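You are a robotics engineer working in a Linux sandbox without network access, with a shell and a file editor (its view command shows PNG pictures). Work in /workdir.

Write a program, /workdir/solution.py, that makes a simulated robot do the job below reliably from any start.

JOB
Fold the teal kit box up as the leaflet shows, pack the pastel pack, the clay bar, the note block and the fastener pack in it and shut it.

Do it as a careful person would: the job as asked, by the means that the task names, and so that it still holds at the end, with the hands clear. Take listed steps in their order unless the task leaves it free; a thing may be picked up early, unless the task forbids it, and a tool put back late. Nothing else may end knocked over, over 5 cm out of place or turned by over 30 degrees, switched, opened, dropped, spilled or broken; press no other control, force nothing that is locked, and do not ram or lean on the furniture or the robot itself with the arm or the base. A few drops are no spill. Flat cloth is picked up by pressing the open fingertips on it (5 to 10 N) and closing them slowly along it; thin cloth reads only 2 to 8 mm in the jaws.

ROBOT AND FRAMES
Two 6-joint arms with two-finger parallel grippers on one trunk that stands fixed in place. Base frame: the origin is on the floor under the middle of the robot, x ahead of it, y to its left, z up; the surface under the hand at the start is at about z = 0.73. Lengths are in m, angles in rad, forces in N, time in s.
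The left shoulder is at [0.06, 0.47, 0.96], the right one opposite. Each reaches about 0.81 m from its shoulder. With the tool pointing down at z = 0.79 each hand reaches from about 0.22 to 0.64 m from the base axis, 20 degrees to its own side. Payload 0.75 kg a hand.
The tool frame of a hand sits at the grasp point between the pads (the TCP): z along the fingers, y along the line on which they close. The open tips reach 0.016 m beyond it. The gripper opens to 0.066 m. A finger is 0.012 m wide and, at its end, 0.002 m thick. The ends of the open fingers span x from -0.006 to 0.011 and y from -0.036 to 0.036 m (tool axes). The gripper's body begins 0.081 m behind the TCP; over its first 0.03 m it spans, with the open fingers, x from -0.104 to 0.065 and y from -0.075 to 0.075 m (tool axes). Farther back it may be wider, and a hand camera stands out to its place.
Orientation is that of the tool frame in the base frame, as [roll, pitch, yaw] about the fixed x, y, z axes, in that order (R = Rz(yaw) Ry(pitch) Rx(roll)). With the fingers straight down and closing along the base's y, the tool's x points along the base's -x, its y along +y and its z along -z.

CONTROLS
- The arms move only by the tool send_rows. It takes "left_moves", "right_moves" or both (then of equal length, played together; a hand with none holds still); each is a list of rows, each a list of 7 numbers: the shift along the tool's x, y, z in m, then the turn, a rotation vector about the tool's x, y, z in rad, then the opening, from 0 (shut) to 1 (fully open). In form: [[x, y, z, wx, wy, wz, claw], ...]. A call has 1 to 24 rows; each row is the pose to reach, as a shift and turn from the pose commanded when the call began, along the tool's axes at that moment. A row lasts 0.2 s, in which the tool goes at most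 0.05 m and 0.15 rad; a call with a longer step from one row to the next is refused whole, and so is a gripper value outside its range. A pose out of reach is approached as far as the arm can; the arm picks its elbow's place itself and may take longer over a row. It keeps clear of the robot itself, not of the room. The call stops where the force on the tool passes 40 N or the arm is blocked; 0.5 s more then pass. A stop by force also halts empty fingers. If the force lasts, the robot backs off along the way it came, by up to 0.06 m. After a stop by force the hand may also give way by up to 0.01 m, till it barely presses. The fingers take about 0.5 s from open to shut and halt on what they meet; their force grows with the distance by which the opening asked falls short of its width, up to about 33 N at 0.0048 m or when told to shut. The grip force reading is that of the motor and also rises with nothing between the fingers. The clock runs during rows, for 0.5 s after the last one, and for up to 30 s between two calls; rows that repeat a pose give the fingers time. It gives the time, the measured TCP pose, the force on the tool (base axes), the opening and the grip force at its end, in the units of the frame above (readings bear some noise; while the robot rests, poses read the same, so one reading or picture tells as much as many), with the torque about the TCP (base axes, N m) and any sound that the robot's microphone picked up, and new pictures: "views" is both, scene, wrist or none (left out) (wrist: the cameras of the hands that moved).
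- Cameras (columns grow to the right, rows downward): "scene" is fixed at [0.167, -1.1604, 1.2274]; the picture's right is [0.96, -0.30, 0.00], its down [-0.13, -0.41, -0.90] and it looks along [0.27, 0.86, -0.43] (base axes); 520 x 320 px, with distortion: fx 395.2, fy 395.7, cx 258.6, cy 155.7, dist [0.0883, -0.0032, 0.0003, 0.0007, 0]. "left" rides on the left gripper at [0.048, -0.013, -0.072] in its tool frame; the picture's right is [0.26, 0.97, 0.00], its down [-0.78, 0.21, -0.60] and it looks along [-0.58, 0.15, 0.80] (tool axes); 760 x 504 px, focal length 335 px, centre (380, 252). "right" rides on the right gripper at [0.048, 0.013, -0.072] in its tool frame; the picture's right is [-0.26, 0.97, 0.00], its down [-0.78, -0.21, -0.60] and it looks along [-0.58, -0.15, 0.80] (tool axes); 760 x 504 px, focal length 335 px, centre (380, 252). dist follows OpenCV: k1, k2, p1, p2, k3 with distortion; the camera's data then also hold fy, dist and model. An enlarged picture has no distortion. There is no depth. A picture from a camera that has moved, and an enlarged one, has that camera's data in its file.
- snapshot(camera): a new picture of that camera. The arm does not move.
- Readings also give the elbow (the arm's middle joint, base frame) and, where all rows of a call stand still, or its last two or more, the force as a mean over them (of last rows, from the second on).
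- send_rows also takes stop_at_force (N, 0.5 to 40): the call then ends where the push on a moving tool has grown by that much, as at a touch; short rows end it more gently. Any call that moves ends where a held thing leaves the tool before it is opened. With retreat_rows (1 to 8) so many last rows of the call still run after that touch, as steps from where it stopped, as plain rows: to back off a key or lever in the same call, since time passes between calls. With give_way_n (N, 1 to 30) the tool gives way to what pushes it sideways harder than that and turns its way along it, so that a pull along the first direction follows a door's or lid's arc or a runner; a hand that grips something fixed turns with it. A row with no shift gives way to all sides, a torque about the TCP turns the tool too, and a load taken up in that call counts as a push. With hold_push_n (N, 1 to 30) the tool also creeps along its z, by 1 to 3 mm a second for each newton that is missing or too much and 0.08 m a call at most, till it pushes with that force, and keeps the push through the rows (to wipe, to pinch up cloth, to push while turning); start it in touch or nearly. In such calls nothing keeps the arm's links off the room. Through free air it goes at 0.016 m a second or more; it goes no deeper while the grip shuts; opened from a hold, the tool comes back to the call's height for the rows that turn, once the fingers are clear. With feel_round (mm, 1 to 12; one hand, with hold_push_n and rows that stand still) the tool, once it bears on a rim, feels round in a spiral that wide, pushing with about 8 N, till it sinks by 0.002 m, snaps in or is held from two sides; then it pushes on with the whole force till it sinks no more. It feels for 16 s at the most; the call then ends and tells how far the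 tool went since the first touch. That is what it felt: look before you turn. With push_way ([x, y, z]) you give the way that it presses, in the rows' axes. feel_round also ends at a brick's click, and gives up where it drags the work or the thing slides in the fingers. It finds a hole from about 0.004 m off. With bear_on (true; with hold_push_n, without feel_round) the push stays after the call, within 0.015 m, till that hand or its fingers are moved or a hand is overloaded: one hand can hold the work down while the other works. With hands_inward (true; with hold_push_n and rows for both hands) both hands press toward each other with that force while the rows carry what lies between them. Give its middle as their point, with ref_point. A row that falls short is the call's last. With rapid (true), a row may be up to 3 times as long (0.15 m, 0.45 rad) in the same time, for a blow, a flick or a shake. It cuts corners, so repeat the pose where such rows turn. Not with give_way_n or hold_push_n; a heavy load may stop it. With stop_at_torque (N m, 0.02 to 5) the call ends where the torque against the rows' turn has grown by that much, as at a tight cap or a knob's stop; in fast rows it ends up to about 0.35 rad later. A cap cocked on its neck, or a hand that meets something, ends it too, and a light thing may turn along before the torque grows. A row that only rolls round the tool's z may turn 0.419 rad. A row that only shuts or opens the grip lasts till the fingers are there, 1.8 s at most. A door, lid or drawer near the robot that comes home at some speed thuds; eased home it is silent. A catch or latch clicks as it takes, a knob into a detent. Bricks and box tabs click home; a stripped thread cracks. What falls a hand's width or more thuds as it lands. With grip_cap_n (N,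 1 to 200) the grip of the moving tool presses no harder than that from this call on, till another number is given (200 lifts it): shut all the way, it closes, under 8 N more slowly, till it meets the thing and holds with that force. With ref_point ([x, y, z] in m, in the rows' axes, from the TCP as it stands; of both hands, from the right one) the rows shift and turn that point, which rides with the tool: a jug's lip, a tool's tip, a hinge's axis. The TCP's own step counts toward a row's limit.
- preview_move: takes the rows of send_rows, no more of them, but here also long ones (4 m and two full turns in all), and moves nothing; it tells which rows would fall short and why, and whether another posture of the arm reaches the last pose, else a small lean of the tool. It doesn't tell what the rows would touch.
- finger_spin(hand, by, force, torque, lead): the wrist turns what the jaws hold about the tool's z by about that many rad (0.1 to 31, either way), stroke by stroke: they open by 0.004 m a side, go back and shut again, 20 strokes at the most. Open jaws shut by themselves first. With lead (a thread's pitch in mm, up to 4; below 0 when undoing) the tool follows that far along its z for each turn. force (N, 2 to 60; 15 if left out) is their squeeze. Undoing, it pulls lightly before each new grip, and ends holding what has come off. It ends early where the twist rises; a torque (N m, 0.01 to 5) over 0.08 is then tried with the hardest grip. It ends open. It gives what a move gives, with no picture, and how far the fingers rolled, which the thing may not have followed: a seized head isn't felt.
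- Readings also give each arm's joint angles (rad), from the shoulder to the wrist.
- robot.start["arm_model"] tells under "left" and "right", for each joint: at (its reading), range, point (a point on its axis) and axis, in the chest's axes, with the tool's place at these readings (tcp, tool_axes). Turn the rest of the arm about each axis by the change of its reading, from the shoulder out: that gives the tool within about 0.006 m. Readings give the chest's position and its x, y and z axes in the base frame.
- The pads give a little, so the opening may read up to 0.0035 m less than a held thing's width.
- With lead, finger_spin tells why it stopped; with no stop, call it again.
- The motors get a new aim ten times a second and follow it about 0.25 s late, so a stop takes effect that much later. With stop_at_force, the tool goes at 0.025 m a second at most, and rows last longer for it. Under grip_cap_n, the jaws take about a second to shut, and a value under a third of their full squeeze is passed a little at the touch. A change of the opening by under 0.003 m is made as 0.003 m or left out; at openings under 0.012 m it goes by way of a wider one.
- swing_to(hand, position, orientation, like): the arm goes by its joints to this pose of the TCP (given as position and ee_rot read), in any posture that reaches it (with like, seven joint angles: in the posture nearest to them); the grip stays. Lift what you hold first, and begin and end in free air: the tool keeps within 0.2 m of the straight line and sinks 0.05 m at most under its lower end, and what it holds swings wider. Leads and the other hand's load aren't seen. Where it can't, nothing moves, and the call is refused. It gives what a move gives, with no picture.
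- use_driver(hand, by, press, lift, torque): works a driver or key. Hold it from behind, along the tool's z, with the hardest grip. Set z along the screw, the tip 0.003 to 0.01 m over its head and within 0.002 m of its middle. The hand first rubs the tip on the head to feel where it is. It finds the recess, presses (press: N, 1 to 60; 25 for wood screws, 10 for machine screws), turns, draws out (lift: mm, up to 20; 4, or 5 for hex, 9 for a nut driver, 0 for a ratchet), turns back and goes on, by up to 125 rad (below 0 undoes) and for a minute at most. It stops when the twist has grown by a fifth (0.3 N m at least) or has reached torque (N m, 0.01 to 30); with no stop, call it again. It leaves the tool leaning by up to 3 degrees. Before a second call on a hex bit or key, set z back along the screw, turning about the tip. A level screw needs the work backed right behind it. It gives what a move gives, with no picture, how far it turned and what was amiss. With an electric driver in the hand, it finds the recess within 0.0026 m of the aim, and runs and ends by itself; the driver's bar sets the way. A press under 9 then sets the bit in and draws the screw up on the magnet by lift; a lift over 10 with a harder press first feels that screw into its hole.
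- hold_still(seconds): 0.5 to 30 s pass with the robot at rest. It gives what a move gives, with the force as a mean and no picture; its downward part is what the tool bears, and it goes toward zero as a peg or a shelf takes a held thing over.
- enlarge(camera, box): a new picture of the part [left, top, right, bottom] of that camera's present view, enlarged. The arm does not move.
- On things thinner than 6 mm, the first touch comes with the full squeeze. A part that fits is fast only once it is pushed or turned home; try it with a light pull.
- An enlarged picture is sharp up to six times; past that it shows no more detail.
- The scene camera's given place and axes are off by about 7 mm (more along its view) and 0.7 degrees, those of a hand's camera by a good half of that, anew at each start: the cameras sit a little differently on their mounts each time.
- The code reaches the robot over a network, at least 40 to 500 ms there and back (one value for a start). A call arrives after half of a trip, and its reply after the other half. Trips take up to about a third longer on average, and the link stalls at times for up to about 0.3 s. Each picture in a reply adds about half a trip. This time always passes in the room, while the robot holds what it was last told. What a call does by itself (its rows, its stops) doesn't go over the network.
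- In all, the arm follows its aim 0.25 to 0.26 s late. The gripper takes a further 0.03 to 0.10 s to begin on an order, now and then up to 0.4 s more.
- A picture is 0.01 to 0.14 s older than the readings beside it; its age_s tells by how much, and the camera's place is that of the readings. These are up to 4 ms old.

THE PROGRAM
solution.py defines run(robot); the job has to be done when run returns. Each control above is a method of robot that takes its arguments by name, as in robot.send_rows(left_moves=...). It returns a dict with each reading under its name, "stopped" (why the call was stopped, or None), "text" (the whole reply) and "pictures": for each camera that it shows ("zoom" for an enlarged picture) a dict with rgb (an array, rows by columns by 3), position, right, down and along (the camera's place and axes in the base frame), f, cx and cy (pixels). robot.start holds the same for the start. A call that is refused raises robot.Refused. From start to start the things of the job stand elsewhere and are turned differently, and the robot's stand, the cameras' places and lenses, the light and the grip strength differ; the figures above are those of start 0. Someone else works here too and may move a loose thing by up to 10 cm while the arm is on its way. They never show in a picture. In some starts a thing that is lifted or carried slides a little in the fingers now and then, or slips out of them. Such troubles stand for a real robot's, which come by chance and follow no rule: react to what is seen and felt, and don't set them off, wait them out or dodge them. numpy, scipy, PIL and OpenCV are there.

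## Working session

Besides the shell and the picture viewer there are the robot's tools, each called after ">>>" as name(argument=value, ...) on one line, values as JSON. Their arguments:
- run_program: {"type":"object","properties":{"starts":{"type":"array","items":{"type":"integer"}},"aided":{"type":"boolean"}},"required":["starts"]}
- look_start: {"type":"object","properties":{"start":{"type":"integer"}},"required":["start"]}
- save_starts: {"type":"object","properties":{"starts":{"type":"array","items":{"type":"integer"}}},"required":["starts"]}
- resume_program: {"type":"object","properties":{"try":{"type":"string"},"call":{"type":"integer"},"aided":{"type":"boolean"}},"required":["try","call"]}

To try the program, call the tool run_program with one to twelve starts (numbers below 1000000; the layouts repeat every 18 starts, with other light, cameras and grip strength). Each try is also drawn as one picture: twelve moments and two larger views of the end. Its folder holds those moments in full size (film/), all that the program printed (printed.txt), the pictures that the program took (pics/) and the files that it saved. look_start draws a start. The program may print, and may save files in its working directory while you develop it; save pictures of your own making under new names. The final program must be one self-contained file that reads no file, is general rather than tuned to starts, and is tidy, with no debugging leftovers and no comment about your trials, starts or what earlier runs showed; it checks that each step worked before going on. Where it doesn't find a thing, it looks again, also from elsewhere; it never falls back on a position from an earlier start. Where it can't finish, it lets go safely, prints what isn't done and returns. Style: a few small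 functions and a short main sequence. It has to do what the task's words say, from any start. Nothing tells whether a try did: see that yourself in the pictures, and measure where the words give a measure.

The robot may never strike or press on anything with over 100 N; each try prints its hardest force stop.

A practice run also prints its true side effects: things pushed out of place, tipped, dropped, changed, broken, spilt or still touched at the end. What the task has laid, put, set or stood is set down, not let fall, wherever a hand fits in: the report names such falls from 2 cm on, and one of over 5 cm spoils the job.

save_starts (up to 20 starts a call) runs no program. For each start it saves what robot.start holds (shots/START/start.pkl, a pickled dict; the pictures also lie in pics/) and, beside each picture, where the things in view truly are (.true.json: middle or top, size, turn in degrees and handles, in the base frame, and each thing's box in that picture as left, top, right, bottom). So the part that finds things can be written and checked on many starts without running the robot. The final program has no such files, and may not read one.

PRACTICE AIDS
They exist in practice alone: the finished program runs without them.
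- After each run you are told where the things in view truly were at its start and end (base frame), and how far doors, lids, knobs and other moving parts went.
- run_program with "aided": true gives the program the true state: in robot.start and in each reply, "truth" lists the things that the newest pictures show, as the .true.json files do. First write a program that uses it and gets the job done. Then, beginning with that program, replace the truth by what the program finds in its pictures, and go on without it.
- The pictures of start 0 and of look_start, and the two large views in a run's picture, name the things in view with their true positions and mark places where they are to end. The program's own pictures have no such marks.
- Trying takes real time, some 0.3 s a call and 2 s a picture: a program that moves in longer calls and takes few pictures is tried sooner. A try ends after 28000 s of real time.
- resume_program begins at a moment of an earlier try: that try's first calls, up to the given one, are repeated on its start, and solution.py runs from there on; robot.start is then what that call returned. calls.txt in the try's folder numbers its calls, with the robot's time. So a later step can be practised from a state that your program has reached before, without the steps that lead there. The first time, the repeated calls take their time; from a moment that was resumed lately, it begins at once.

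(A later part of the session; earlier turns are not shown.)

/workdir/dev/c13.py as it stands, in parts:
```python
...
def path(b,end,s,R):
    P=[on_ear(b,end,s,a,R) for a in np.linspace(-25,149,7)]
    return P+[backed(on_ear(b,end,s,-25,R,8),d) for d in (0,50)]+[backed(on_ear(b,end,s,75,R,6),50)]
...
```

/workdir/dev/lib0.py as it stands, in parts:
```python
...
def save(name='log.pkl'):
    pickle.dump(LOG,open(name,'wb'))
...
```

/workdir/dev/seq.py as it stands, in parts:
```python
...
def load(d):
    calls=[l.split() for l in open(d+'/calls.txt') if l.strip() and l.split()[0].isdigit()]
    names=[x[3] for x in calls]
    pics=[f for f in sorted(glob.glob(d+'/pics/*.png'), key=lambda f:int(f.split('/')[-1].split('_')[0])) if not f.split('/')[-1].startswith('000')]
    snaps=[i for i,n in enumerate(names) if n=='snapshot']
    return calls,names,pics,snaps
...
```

View /workdir/m1.png

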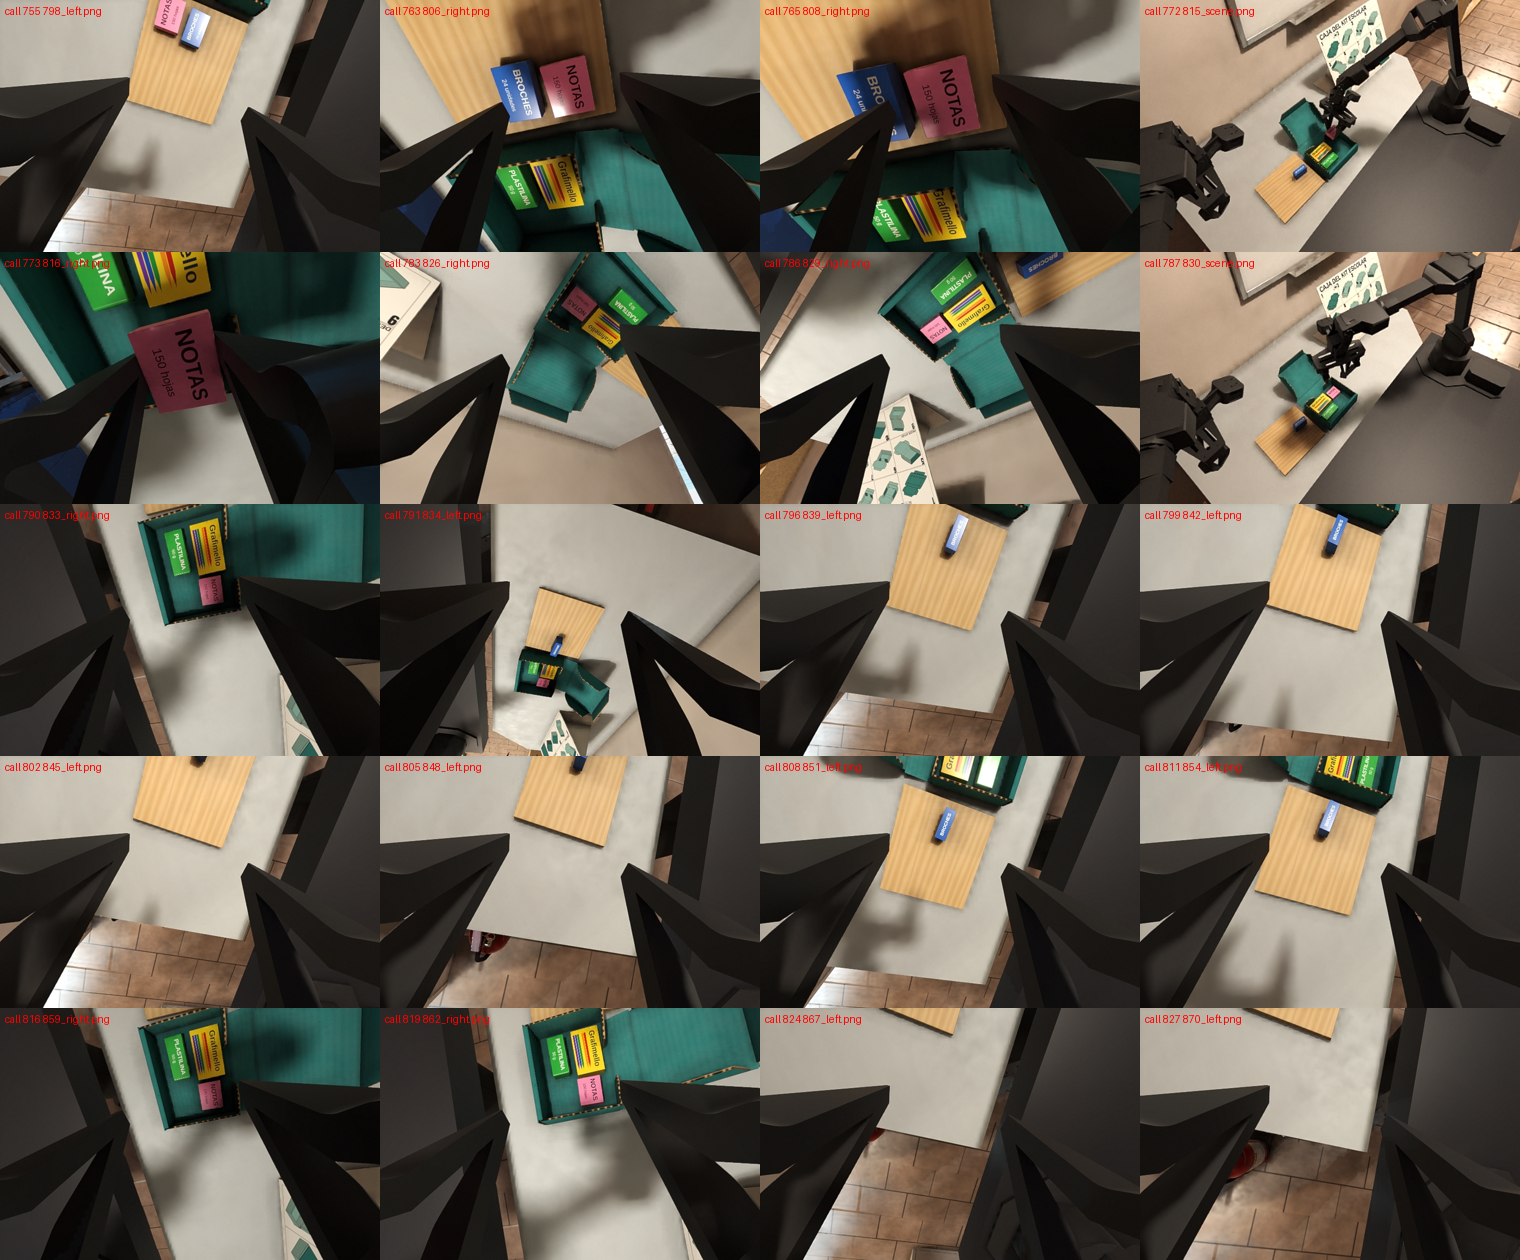

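```bash
cd /workdir && cat src/47_goods.py src/60_pack.py
```

```text
# ---------------------------------------------------------------- seeing the goods

# Size (width, length, height), colour (hues and least saturation), place in the box and where along it it is gripped.
Good = namedtuple("Good", "name size colour slot grip")
GOODS = (Good("pastel pack", (46, 78, 17), (42, 68, 0.45), (30, 29), -23),
         Good("clay bar", (30, 70, 18), (95, 142, 0.3), (-21, 30), -16),
         Good("note block", (38, 46, 17), (305, 372, 0.17), (28, -44), 8),
         Good("fastener pack", (32, 50, 18), (205, 240, 0.28), (-21, -41), 10))
WOOD, BOARD = (22, 42, 0.27), 9.0


def coloured(view, colour, shade=0):
    """Mask of a colour, without what is darker than `shade` times its bright parts."""
    low, high, least = colour
    hue, saturation, value = cv2.split(cv2.cvtColor((view.rgb / view.arm.white).astype(np.float32), cv2.COLOR_RGB2HSV))
    mask = ((hue - low) % 360 < high - low) & (saturation > least) & (saturation * value > 20)
    return (mask & (value > shade * np.percentile(np.append(value[mask], 0), 90))).astype(np.uint8)


def clutter(hands, box):
    """Points of the board and the goods that lie to the left of the box."""
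    park(hands, hands.left)
    view, points = View(hands, hands.left), []
    for colour, height in [(WOOD, BOARD)] + [(good.colour, BOARD + good.size[2]) for good in GOODS]:
        mask = cv2.morphologyEx(coloured(view, colour, 0.45), cv2.MORPH_OPEN, np.ones((7, 7)))
        points.append(onto_level(view.camera(), np.argwhere(mask)[::3, ::-1] + 0.5, box.z + height))
    points = np.vstack(points)
    return points[(box.local(points)[:, 1] > 84) & (np.abs(points[:, 0] - 390) < 160)]


def patches(view, good):
    """Outlines of the patches of the good's colour, then of those with the glare that they touch; not of the fingers' roots."""
    colour, bright = coloured(view, good.colour, 0.35), view.rgb.max(2)
    glare = (bright > 170) & ((view.rgb / view.arm.white).min(2) > 0.6 * bright)
    for mask in (colour, colour | glare):
        mask = cv2.morphologyEx(cv2.morphologyEx(mask, cv2.MORPH_OPEN, np.ones((5, 5))), cv2.MORPH_CLOSE, np.ones((9, 9)))
        for contour in cv2.findContours(mask, cv2.RETR_LIST, cv2.CHAIN_APPROX_NONE)[0]:
            hull = cv2.convexHull(contour)
            inside = cv2.fillConvexPoly(np.zeros_like(mask), hull, 1)
            if inside.sum() > 400 and colour[inside > 0].mean() > 0.15 and not (inside[-1].any() or inside[:, [0, -1]].any()):
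                yield hull, inside


def spot(view, good, box, base=None):
    """Where the good lies in this view, or None. Unless `base` is given, what is round it tells what it lies on."""
    for hull, inside in patches(view, good):
        ring = cv2.dilate(inside, np.ones((21, 21))) > cv2.dilate(inside, np.ones((9, 9)))
        z = base or box.z + (BOARD if coloured(view, WOOD)[ring].mean() > 0.25
                             else CARD * (card_and_ground(view.rgb)[0][ring].mean() > 0.3))
        points = onto_level(view.camera(), hull[:, 0] + 0.5, z + good.size[2] - 2)
        (x, y), sides, yaw = cv2.minAreaRect(points[:, :2].astype(np.float32))
        excess = np.sort(sides) - good.size[:2]
        DEBUG_SPOT(view, good, hull, x, y, yaw, z, excess)
        if (excess > -5).all() and (excess < 10).all():
            return Place(x, y, yaw + 90 * (sides[0] > sides[1]), z)
    return None


def find_good(hands, good, box, near):
    """Looks for the good near that point and then round about, from several sides because of glare."""
    for x, y in (near[:2], (380, box.y + 270), (380, box.y + 140), (box.x, box.y), (300, 260), (460, 200),
                 (box.x + 120, box.y + 60), (box.x, box.y - 120)):
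        arm, other = (hands.left, hands.right)[::1 if y > box.y + 55 else -1]
        park(hands, other)
        for toward, lean in ((90, 22), (90, 40), (160, 25)):
            pose = looking_at(vec(x, y, box.z), axes(toward * arm.side, lean, -90 * arm.side), 330)
            place = arm.reaches(pose) and spot(view_at(hands, arm, pose), good, box)
            if place:
                return place
    raise Failed(f"the {good.name} is not found")


# ---------------------------------------------------------------- packing

GRIP_HEIGHT, GRIP_FORCE, CARRY_HEIGHT = 7, 5, 62

# The hand that takes a good, its axes in the good's frame, and whether that frame is turned end for end.
Grasp = namedtuple("Grasp", "arm R flip")


def slot_of(box, good):
    x, y, z = box.origin + box.R @ vec(*good.slot, CARD)
    return Place(x, y, box.yaw, z)


def holding(grasp, good, place, gap, height=0):
    return place.pose((0, good.grip, GRIP_HEIGHT + height), grasp.R, gap)


def aligned(place, slot, flip):
    """The good's place, with the turn taken that is nearest to the slot's, or the other one."""
    off = (place.yaw - slot.yaw + 90) % 180 - 90
    return Place(place.x, place.y, slot.yaw + off - 180 * flip * np.sign(off), place.z)


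def can_carry(grasp, good, place, slot):
    """Whether the hand gets all the way from the place to the slot, and a little beyond both."""
    place = aligned(place, slot, grasp.flip)
    way = np.linspace((place.x, place.y, place.yaw, place.z), (slot.x, slot.y, slot.yaw, slot.z), 25)
    way = np.vstack([way, way[[0, -1]] - (0, 8 * grasp.arm.side, 0, 0)])
    return all(grasp.arm.reaches(holding(grasp, good, Place(*at), 0, height)) for at in way for height in (0, CARRY_HEIGHT))


def choose_grasp(hands, good, place, slot):
    """The grasp with the least lean that brings the good to its slot; the left hand is preferred."""
    leans = sorted([(lean, hands.left) for lean in range(16, 46, 2)] + [(lean, hands.right) for lean in range(12, 30, 2)],
                   key=lambda option: option[0] - 6 * option[1].side)
    for flip in (0, 1):
        for lean, arm in leans:
            for camera in (-90, 90):
                grasp = Grasp(arm, axes(90 * arm.side, lean, camera * arm.side), flip)
                if can_carry(grasp, good, place, slot):
                    return grasp
    raise Failed(f"the {good.name} is out of reach")


def look_closely(hands, box, good, grasp, place):
    """Makes sure from just above it that the good is still there; gives its place."""
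    over = holding(grasp, good, place, OPEN, 60)
    hands.swing(grasp.arm, raised(over, 50))
    for aside in (0, -55, 55):
        hands.line(grasp.arm, shifted(over, place.R @ vec(aside, 0, abs(aside) / 2)))
        hands.settle(grasp.arm)
        seen = spot(View(hands, grasp.arm), good, box)
        if seen and np.linalg.norm(seen.origin - place.origin) < 15:
            return aligned(seen, place, 0)
    raise Failed(f"the {good.name} has been moved")


def pick(hands, box, good, grasp, place):
    """Takes the good gently; in the box there is less room for the jaws."""
    arm, gap = grasp.arm, min(OPEN, good.size[0] + (8 if (np.abs(box.local(place.origin)) < 80).all() else 20))
    hands.line(arm, *[holding(grasp, good, place, gap, height) for height in (50, 22)], speed=10)
    seen = spot(View(hands, arm), good, box)
    if seen and np.linalg.norm((seen.origin - place.origin)[:2]) > 10:
        raise Failed(f"the {good.name} has been moved")
    hands.line(arm, holding(grasp, good, place, gap), speed=10)
    hands.settle(arm, 2)
    hands.stay(arm, 0, 8, grip_cap_n=GRIP_FORCE)
    REP(hands, box, 'gripped')
    if not holds(arm, good):
        raise Failed(f"the {good.name} is not in the jaws")


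def holds(arm, good):
    return abs(arm.width + 1 - good.size[0]) < 6


def carry(hands, box, arm, grip):
    """Brings the good over the pose, just high enough to clear the box's walls."""
    hands.line(arm, *[raised(pose, box.z + CARRY_HEIGHT - pose.p[2]) for pose in (arm.pose, grip)], speed=13)
    hands.settle(arm)


def set_down(hands, arm, grip):
    hands.line(arm, raised(grip, 25), speed=10)
    hands.line(arm, raised(grip, -1), speed=4)
    hands.stay(arm, arm.width + 5, 4, grip_cap_n=FULL_GRIP)
    hands.line(arm, raised(arm.pose, 20), speed=5)
    hands.line(arm, raised(arm.pose, 70))


def put(hands, box, good, grasp):
    """Carries the good to its slot, allows for how it sits in the jaws, and sets it down."""
    arm, slot = grasp.arm, slot_of(box, good)
    grip = holding(grasp, good, slot, 0)
    carry(hands, box, arm, grip)
    REP(hands, box, 'carried')
    if not holds(arm, good):
        raise Failed(f"the {good.name} has slipped out")
    check_unmoved(hands)
    tip = arm.tip(arm.q)[0]
    held = spot(View(hands, arm), good, box, tip[2] - GRIP_HEIGHT)
    if held and abs(aligned(held, slot, 0).yaw - slot.yaw) < 25 and np.linalg.norm((held.origin - slot.origin)[:2]) < 30:
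        off = slot.local(held.origin + arm.pose.p - tip)[1]
        grip = arm.first_reached([shifted(grip, box.R @ vec(0, -f * np.clip(off, -15, 15), 0)) for f in (1, 0.75, 0.5, 0)])
    set_down(hands, arm, grip)


def pack(hands, box, good):
    """Brings a good into its slot, or else back to where it lay."""
    slot, place = slot_of(box, good), find_good(hands, good, box, (380, box.y + 200))
    grasp = choose_grasp(hands, good, place, slot)
    park(hands, hands.right if grasp.arm is hands.left else hands.left)
    place = look_closely(hands, box, good, grasp, aligned(place, slot, grasp.flip))
    pick(hands, box, good, grasp, place)
    try:
        put(hands, box, good, grasp)
    except Failed:
        if grasp.arm.gap == 0 and holds(grasp.arm, good):
            carry(hands, box, grasp.arm, holding(grasp, good, place, 0))
            set_down(hands, grasp.arm, holding(grasp, good, place, 0))
        raise
    return box


def is_packed(hands, box, good):
    """Whether the good lies in its slot, clear of where the lid's wings and flap come down."""
    place = find_good(hands, good, box, box.origin)
    corners = box.local(place.origin + vec((1, 1, 0), (1, -1, 0), (-1, 1, 0), (-1, -1, 0)) * good.size / 2 @ place.R.T)
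    DEBUG("  lies", good.name, slot_of(box, good).local(place.origin), corners.min(0), corners.max(0))
    return (np.linalg.norm(place.origin - slot_of(box, good).origin) < 16
            and np.abs(corners[:, 1]).max() < 76 and corners[:, 0].min() > -50)
```

```bash
cd /workdir && cat src/10_core.py
```

```text
"""Folds the kit box, packs the four goods and shuts it. Lengths are in mm, fold angles in degrees."""
from collections import namedtuple
from contextlib import suppress
from functools import partial

import cv2
import numpy as np
from scipy.spatial.transform import Rotation


class Failed(Exception):
    """A step could not be finished."""


class Stopped(Failed):
    """The robot ended a move early."""


# ---------------------------------------------------------------- geometry

def vec(*v):
    return np.array(v, float)


def unit(v):
    return np.asarray(v, float) / np.linalg.norm(v)


def rotv(v):
    return cv2.Rodrigues(np.asarray(v, float))[0]


def logr(R):
    return Rotation.from_matrix(R).as_rotvec()


def turn(axis, rad):
    c, s = np.cos(rad), np.sin(rad)
    return np.array(([[1, 0, 0], [0, c, -s], [0, s, c]], [[c, 0, s], [0, 1, 0], [-s, 0, c]],
                     [[c, -s, 0], [s, c, 0], [0, 0, 1]])[axis])


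def Rx(deg):
    return turn(0, np.radians(deg))


def Ry(deg):
    return turn(1, np.radians(deg))


def Rz(deg):
    return turn(2, np.radians(deg))


def cos(deg):
    return np.cos(np.radians(deg))


def sin(deg):
    return np.sin(np.radians(deg))


def heading(deg):
    return vec(cos(deg), sin(deg), 0)


def gauss_newton(residual, x, sigma, mean, scale, steps=5):
    """Robust least squares with a Gaussian prior; gives the estimate, its covariance and the residuals."""
    x = np.array(x, float)
    for _ in range(steps):
        r = residual(x)
        J = np.array([(residual(x + e * 0.02) - r) / 0.02 for e in np.eye(len(x))]).T
        w = 0.25 / (1 + (r / scale) ** 2) / max(1, scale)
        H = J.T @ (J * w[:, None]) + np.diag(sigma ** -2.0)
        x = x - np.linalg.solve(H, J.T @ (w * r) + (x - mean) / sigma ** 2)
    return x, np.linalg.inv(H), residual(x)


# ---------------------------------------------------------------- arms

# The point between the fingertips' ends, the tool's axes, the opening and the force to bear with (N).
Pose = namedtuple("Pose", "p R gap push", defaults=(np.zeros(3),))
OPEN, FULL_GRIP = 66.0, 200
TIP = vec(3.4, 0, 15.8)                  # the fingertips' end, from the TCP
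DOWN = np.diag([-1.0, 1.0, -1.0])
LINKS = np.array([(0, 0, 0), (60, 0, 300), (200, 0, 0), (100, 0, 0), (100, 0, 0), (99.8, 0, 0)])
FLANGE = np.array([[0, 0, 1.0], [0, 1, 0], [-1, 0, 0]])
LOW = vec(-3.0, -1.75, 0.3, -2.9, -1.75, -2.9)
HIGH = vec(3.0, 1.205, 3.05, 2.9, 2.15, 2.9)
STIFFNESS = vec(70, 215, 185, 75, 110, 30)


def axes(toward, lean, camera):
    """Tool axes: the wrist leans by `lean` to the heading `toward`, the camera's side faces the heading `camera`."""
    return Rz(toward) @ Ry(lean) @ Rz(camera - toward - 180) @ DOWN


def shifted(pose, shift):
    return pose._replace(p=pose.p + shift, push=np.zeros(3))


def raised(pose, height):
    return shifted(pose, vec(0, 0, height))


def backed(pose, distance):
    return shifted(pose, -distance * pose.R[:, 2])


class Arm:
    """Kinematics of one arm. Joint values are those of the motors; `offset` turns them into true angles."""

    def __init__(self, name, reading):
        self.name, self.side = name, 1 if name == "left" else -1
        self.shoulder = vec(60, 470 * self.side, 960)
        self.offset, self.mount, self.white = np.zeros(6), np.zeros(6), np.ones(3)
        self.read(reading)
        self.gap = self.width
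        self.adopt_reading()

    def read(self, reading):
        p = 1000 * vec(*reading[self.name + "_position"])
        R = Rotation.from_euler("xyz", reading[self.name + "_ee_rot"]).as_matrix()
        self.joints = list(reading[self.name + "_joint angles"])
        q = vec(*self.joints)[[0, 1, 3, 4, 5, 6]] * (-self.side, 1, 1, -self.side, 1, -self.side)
        self.q = self.refine(p + R @ TIP, R, q)
        self.width = 1000 * reading[self.name + "_gripper_width"]
        DEBUG_READ(self, reading)

    def adopt_reading(self):
        """Makes the place where the arm has got to its goal."""
        self.goal, self.lean, self.trim, self.push = self.q, np.zeros(6), np.zeros(6), np.zeros(3)
        self.sent = self.command(self.q)

    def chain(self, q):
        p, R, points, axes = self.shoulder, np.eye(3), [], []
        for axis, angle, link in zip((2, 1, 1, 0, 1, 0), q - vec(0, 0, np.pi / 2, 0, 0, 0), LINKS):
            points.append(p)
            axes.append(R[:, axis])
            R = R @ turn(axis, angle)
            p = p + R @ link
        R = R @ FLANGE
        return p + R @ TIP, R, np.array(points), np.array(axes)

    def refine(self, p, R, q):
        for _ in range(12):
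            p0, R0, points, axes = self.chain(q)
            e = np.r_[(p - p0) / 300, logr(R @ R0.T)]
            if np.abs(e).max() < 1e-5:
                break
            J = np.vstack([np.cross(axes, p0 - points).T / 300, axes.T])
            d = np.linalg.solve(J.T @ J + 1e-4 * np.eye(6), J.T @ e)
            q = q + d * min(1, 0.3 / np.abs(d).max())
        return q

    def tip(self, q):
        """True pose of the fingertips at these motor angles."""
        return self.chain(q + self.offset / 1000)[:2]

    @property
    def pose(self):
        return Pose(*self.tip(self.goal), self.gap, self.push)

    @property
    def miss(self):
        """How far the fingertips are from their goal."""
        return np.linalg.norm(self.tip(self.goal)[0] - self.tip(self.q)[0])

    def solve(self, p, R, near=None):
        """Motor angles for a true pose, or None out of reach. `near` picks the wrist's posture."""
        w = p - R @ (TIP + vec(0, 0, 199.8)) - self.shoulder
        upper, span = np.hypot(60, 300), np.linalg.norm(w)
        if span > upper + 299:
            return None
        rise = np.arcsin(w[2] / span) + np.arccos((upper ** 2 + span ** 2 - 300 ** 2) / (2 * upper * span))
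        pitch = np.pi - np.arccos((upper ** 2 + 300 ** 2 - span ** 2) / (600 * upper)) - rise
        waist, shoulder = np.arctan2(w[1], w[0]), np.arctan2(300, 60) - rise
        M = (turn(2, waist) @ turn(1, pitch)).T @ R @ FLANGE.T
        options = [vec(waist, shoulder, pitch + np.pi / 2 - shoulder, np.arctan2(s * M[1, 0], -s * M[2, 0]),
                       s * np.arccos(np.clip(M[0, 0], -1, 1)), np.arctan2(s * M[0, 1], s * M[0, 2]))
                   - self.offset / 1000 for s in (1, -1)]
        q = options[0] if near is None else min(options, key=lambda o: abs(o[3] - near[3]))
        return q if (q > LOW).all() and (q < HIGH).all() else None

    def reaches(self, pose):
        """Whether the pose is within reach with the elbow still bent and the shoulder able to give the push."""
        q = self.solve(pose.p, pose.R)
        return q is not None and q[2] > 0.62 and (q + sum(self.friction(q)) + self.strain(q, pose.push))[1] < HIGH[1]

    def first_reached(self, poses):
        """The first of the poses that is within reach, else the last."""
        return next(filter(self.reaches, poses), poses[-1])

    def friction(self, q):
        """Half width of the band in which each joint comes to rest, and the lead that makes up for its sag."""
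        tip, _, points, axes = self.chain(q)
        weight = sum(share * np.cross(axes, p - points)[:, 2] * (np.arange(6) <= last) for share, p, last in
                     ((0.5, points[2], 1), (0.35, points[4], 2), (0.15, tip, 4))) / 1000
        return ((vec(4.8, 4, 5, 2.7, 2.5, 6) + 24 * np.abs(weight)) / 1000, vec(0, 60, 62, 320, 140, 0) * weight / 1000)

    def strain(self, q, push):
        """How far the soft joints give under a push."""
        tip, _, points, axes = self.chain(q)
        return np.cross(axes, tip - points) @ push / 1000 / STIFFNESS

    def command(self, q):
        """Makes q the goal; gives the TCP pose to command so that the tip gets there and bears with `push`."""
        step = q - self.goal
        self.lean = np.clip(self.lean + step / 0.0015, -1, 1)
        self.trim *= np.exp(-np.abs(step[:3]).sum() / 0.6)
        self.goal = q
        band, sag = self.friction(q)
        p, R = self.chain(q + self.lean * band + sag + self.strain(q, self.push) + self.trim)[:2]
        return p - R @ TIP, R


class Hands:
    """Moves the two arms along paths given in the base frame."""

    def __init__(self, robot):
        self.robot = robot
        self.left, self.right = Arm("left", robot.start), Arm("right", robot.start)
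        self.clicks, self.bare_table = 0, None

    def play(self, paths, **options):
        """paths: arm -> list of (motor angles, opening, push), a row each."""
        rows = []
        for i in range(max(map(len, paths.values()))):
            steps = {}
            for arm, path in paths.items():
                q, arm.gap, arm.push = path[min(i, len(path) - 1)]
                (p0, R0), (p, R) = rows[-1][arm][:2] if rows else arm.sent, arm.command(q)
                steps[arm] = (p0, R0, p - p0, logr(R0.T @ R))
            count = 1 + int(max(max(np.linalg.norm(d) / 48, np.linalg.norm(w) / 0.145) for _, _, d, w in steps.values()))
            rows += [{arm: (p + f * d, R @ rotv(f * w), arm.gap) for arm, (p, R, d, w) in steps.items()}
                     for f in np.arange(1, count + 1) / count]
        for first in range(0, len(rows), 24):
            self.send(rows[first:first + 24], options)

    def send(self, rows, options):
        moves = {}
        for arm in rows[0]:
            (p0, R0), arm.sent = arm.sent, rows[-1][arm][:2]
            moves[arm.name + "_moves"] = np.array([[*(R0.T @ (p - p0) / 1000), *logr(R0.T @ R), np.clip(gap / OPEN, 0, 1)]
                                                   for p, R, gap in (row[arm] for row in rows)]).tolist()
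        reply = self.robot.send_rows(**moves, **options)
        self.clicks += reply["text"].count("click")
        for arm in (self.left, self.right):
            arm.read(reply)
        DEBUG_LOG(self, reply)
        short = [arm for arm in rows[0] if reply["stopped"] or arm.name + " hand out of reach" in reply["text"]]
        if short:
            for arm in short:
                arm.adopt_reading()
            self.realign()
            raise Stopped(reply["stopped"] or f"the {short[0].name} hand fell short")

    def realign(self):
        """Makes the robot's commanded poses those that are reckoned with here: rows only add to them, and stops alter them."""
        for arm in (self.left, self.right):
            p, R = arm.sent
            with suppress(self.robot.Refused):
                arm.read(self.robot.swing_to(hand=arm.name, position=(p / 1000).tolist(), like=arm.joints,
                                             orientation=Rotation.from_matrix(R).as_euler("xyz").tolist()))

    @staticmethod
    def straight(arm, poses, speed):
        """Rows along straight lines through the poses, at `speed` mm a row."""
        q, path = arm.goal, []
        here = arm.pose
        for pose in poses:
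            w = logr(here.R.T @ pose.R)
            count = int(np.ceil(max(np.linalg.norm(pose.p - here.p) / speed, np.linalg.norm(w) / min(0.125, speed / 70), 0.1)))
            for f in np.arange(1, count + 1) / count:
                q = arm.solve(here.p + f * (pose.p - here.p), here.R @ rotv(f * w), q)
                if q is None:
                    raise Failed(f"the {arm.name} hand cannot reach {np.round(pose.p)}")
                path.append((q, here.gap + f * (pose.gap - here.gap), here.push + f * (pose.push - here.push)))
            here = pose
        return path

    @staticmethod
    def by_joints(arm, pose):
        """Rows that take the joints evenly to a pose."""
        q = arm.solve(pose.p, pose.R)
        if q is None:
            raise Failed(f"the {arm.name} hand cannot reach {np.round(pose.p)}")
        fine = [arm.goal + f * (q - arm.goal) for f in np.linspace(0, 1, 13)]
        tips = [arm.tip(a) for a in fine]
        most = max(max(np.linalg.norm(b[0] - a[0]) / 32, np.linalg.norm(logr(a[1].T @ b[1])) / 0.11)
                   for a, b in zip(tips, tips[1:]))
        count = int(12 * most) + 1
        return [(arm.goal + (q - arm.goal) * (i + 1) / count, pose.gap, pose.push) for i in range(count)]

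    def line(self, arm, *poses, speed=20, **options):
        self.play({arm: self.straight(arm, poses, speed)}, **options)

    def insist(self, arm, *poses, speed=20):
        """Works through the poses; after a stop it goes on from the nearest of them."""
        for _ in range(3):
            try:
                return self.line(arm, *poses, speed=speed)
            except Stopped:
                poses = poses[int(np.argmin([np.linalg.norm(pose.p - arm.pose.p) for pose in poses])):]
        raise Failed(f"the {arm.name} hand is blocked")

    def swing(self, arm, pose):
        self.play({arm: self.by_joints(arm, pose)})

    def stay(self, arm, gap=None, rows=2, **options):
        self.play({arm: [(arm.goal, arm.gap if gap is None else gap, arm.push)] * rows}, **options)

    def settle(self, arm, within=1.2):
        """Corrects what friction has left between the goal and the reading, unless the hand is held back."""
        for _ in range(3):
            error = arm.goal - arm.q
            if not within < arm.miss < 14:
                break
            band = arm.friction(arm.goal)[0]
            wrong = np.abs(error) > vec(0.7, 0.7, 1, 3, 2, 5) / 1000
            lean = np.where(wrong, np.sign(error), arm.lean)
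            arm.trim += np.where(lean == arm.lean, error * wrong, -0.25 * lean * band)
            arm.lean = lean
            self.stay(arm)
```

```bash
cd /workdir && python3 - <<'E'
import sys; sys.path.insert(0,'dev')
from seq import *
d='runs/086_start4024'
calls,names,pics,snaps=load(d)
sel=[(i,p) for i,p in zip(snaps,pics) if p.endswith('scene.png') and i<790]
print(len(sel))
sel=sel[::max(1,len(sel)//23)][:24]
M=Image.new('RGB',(8*200,3*220))
for k,(i,p) in enumerate(sel):
    im=Image.open(p).convert('RGB').crop((150,160,270,292)).resize((200,220),Image.BICUBIC); ImageDraw.Draw(im).text((5,5),f"call {i+1}",fill=(255,0,0)); M.paste(im,((k%8)*200,(k//8)*220))
M.save('m2.png')
E
```

```text
51
```

View /workdir/m2.png

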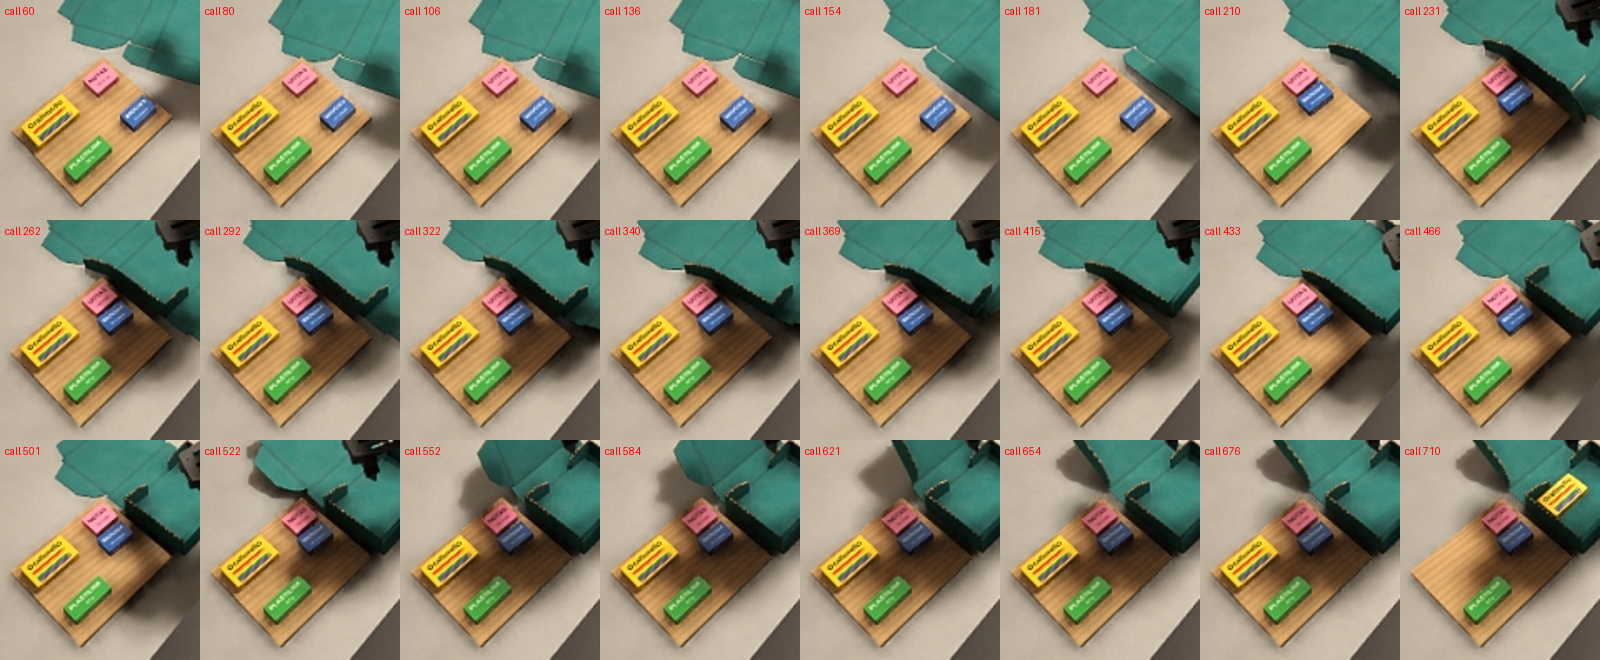

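```bash
cd /workdir && python3 dev/seq.py runs/086_start4024 170 212 m1.png; sed -n '170,212p' runs/086_start4024/calls.txt | awk '{printf "%s:%s:%s  ", $1,$2,$4} END{print ""}'; sed -n 1,110p src/55_fold.py
```

```text
170:284.9:send_rows  171:286.8:send_rows  172:287.7:swing_to  173:288.6:swing_to  174:292.4:send_rows  175:296.9:send_rows  176:298.0:send_rows  177:298.2:snapshot  178:301.7:send_rows  179:302.8:send_rows  180:303.0:snapshot  181:303.9:snapshot  182:304.2:snapshot  183:307.5:send_rows  184:310.8:send_rows  185:312.2:send_rows  186:312.4:snapshot  187:314.0:send_rows  188:315.3:send_rows  189:319.4:send_rows  190:320.9:send_rows  191:322.0:send_rows  192:323.1:send_rows  193:324.6:send_rows  194:326.6:send_rows  195:330.0:send_rows  196:331.1:send_rows  197:343.8:hold_still  198:346.7:send_rows  199:347.8:send_rows  200:349.8:send_rows  201:350.6:swing_to  202:351.6:swing_to  203:355.5:send_rows  204:360.0:send_rows  205:361.1:send_rows  206:361.3:snapshot  207:364.8:send_rows  208:365.9:send_rows  209:366.1:snapshot  210:367.1:snapshot  211:367.4:snapshot  212:369.5:send_rows  


# ---------------------------------------------------------------- sides and ears

def fold_side(hands, box, s):
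    """Prises the left (s = 1) or the right (s = -1) side off the table or, if it stands off, folds it past square."""
    pusher, holder = (hands.left, hands.right)[::s]
    hold_down(hands, holder, box, (10, 0, -65, 25, 115, 18) if s > 0 else (10, 35, 100, 40, 190, 18))
    arc, rest = Arc(box, (-15, 81.5 * s), 90 * s, 43.1, 200), box.fold(("side", s))
    if rest < 4:
        back = [arc.turn_up(hands, pusher, 0, 42, (9, 9), 56)(38, 16)]
        folds = {("side", s): 18}
    else:
        pose = arc.turn_up(hands, pusher, rest, 147, (14, 37), 36)
        hands.settle(pusher, 2)
        take_a_set(hands)
        REP(hands, box, 'set', 'scene')
        back = [pose(a, 1) for a in (125, 110, 95, 80)] + [pose(70, 8)]
        folds = {("side", s): 88, ("front ear", s): -18, ("back ear", s): -18}
    hands.line(pusher, *back, raised(back[-1], 70), speed=12)
    let_go(hands, holder)
    return box.folded(folds)


def twist_ear(hands, box, end, s):
    """Twists a front (end = -1) or back (end = 1) ear well past square while the left hand holds the box."""
    def grip(angle, gap=0):
        return on_panel(box.folded({name: angle}), name, (end * 102, s * 106), (0.17 * end, -s), (end * s, 0), gap)

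    name = ("front ear" if end < 0 else "back ear", s)
    if end < 0:
        hold_down(hands, hands.left, box, (138, 92, 115, 28, -150, 10))
    else:
        hold_front(hands, hands.left, box)
    angles = max(box.fold(name), -18) + np.arange(0, 36, 3)
    rest = next((angle for angle in angles if hands.right.reaches(grip(angle - 3))), angles[0])
    pinch(hands, hands.right, grip(box.fold(name), 26)._replace(R=grip(rest).R))
    REP(hands, box, 'pinched')
    hands.line(hands.right, *map(grip, np.linspace(rest, 149, 12)))
    REP(hands, box, 'twisted', 'scene')
    take_a_set(hands)
    hands.line(hands.right, *map(grip, np.linspace(149, 90, 6)))
    release(hands, hands.right, 22)
    release(hands, hands.left, 18 * (end > 0))
    return box.folded({name: 88})


def push_ear(hands, box):
    """Pushes the left back ear well past square with the shut fingers, as two hands have no room to twist it."""
    def against(angle, lean, clear):
        R, inward = axes(108, lean, -90), heading(-angle - 90)
        flank = np.array([(x * (4.9 + 0.3 * d), y * (3 + 0.425 * d), 20 - d) for d in (0, 20) for x in (1, -1) for y in (1, -1)])
        standoff = (flank @ R.T @ inward).max() + CARD / 2 + clear
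        tip = vec(63.2, 81.5, 38) + 36 * heading(-angle) - standoff * inward + 20 * R[:, 2]
        return box.pose(tip, R, 1.5, 1.6 * inward * (angle > 0 and not clear))

    def pose(angle, clear=0):
        return hands.left.first_reached([against(angle, lean, clear) for lean in range(26, 37)])

    rest = box.fold(("back ear", 1))
    hold_front(hands, hands.right, box)
    hands.swing(hands.left, raised(pose(rest, 9), 70))
    hands.line(hands.left, pose(rest, 9))
    hands.line(hands.left, *map(pose, np.linspace(rest, 149, 12)), speed=8)
    hands.settle(hands.left, 1.5)
    REP(hands, box, 'pushed', 'scene')
    if hands.left.miss > 8:
        raise Failed("the ear does not give way")
    take_a_set(hands)
    hands.line(hands.left, pose(130, 1), pose(110, 1), pose(90, 1), pose(75, 3), backed(pose(75, 3), 70), speed=12)
    release(hands, hands.right, 26)
    return box.folded({("back ear", 1): 88})


# ---------------------------------------------------------------- the front wall

def crease_front(hands, box):
    """Pins the front wall and tips the box's body up over it, so that the wall stands off the table afterwards."""
    hold_down(hands, hands.left, box, (-82, -15, 130, 33, 175, 16))
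    grip = on_panel(box, ("side", -1), (35, -104), (-0.36, 1), (-1, 0), 24)
    pinch(hands, hands.right, grip)
    arc = [tipped(box, grip._replace(gap=0), -66.5, -a) for a in np.linspace(0, 54, 7)]
    hands.line(hands.right, *arc, speed=12)
    REP(hands, box, 'tipped', 'scene')
    take_a_set(hands)
    hands.line(hands.right, *arc[:3:-1], speed=12)
    let_go(hands, hands.left)
    hands.line(hands.right, *arc[3::-1], speed=12)
    release(hands, hands.right, grip.gap)
    return box.folded({"front": 30})


def on_inner_wall(box, folds, radius, lean, gap, push=(0, 0, 0), clear=0):
    """The far fingertip on the inner wall's outer face, `radius` from its crease; folds: front, top and inner."""
    point = box.folded(dict(zip(("front", "top", "inner"), folds))).point("inner", -116.3 - radius, -42, -CARD / 2 - clear)
    return by_finger(box, point, 0, -lean, gap, push, 16)


def hold_floor(hands, box):
    """The left hand pins the floor, clear of the left side, of the front wall's panels and of the right hand."""
    hold_down(hands, hands.left, box, (42, 20, 111, 26, 225, 21), change=(-16, -12, -10, 9, 0, -9))


def raise_front(hands, box):
    """Bends the front wall upright and lets it back, so that a fingertip can get behind it."""
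    hold_floor(hands, box)
    reach, rest = chord(box, "inner", (-157, 0), (-66.5, 0), 180)
    pose = Arc(box, (-66.5, -42), 180, reach, 260, tilt=16).turn_up(hands, hands.right, rest, 96, (2, 15), OPEN)
    take_a_set(hands)
    back = [pose(85, 1), pose(70, 1), pose(55, 1), pose(48, 6)]
```

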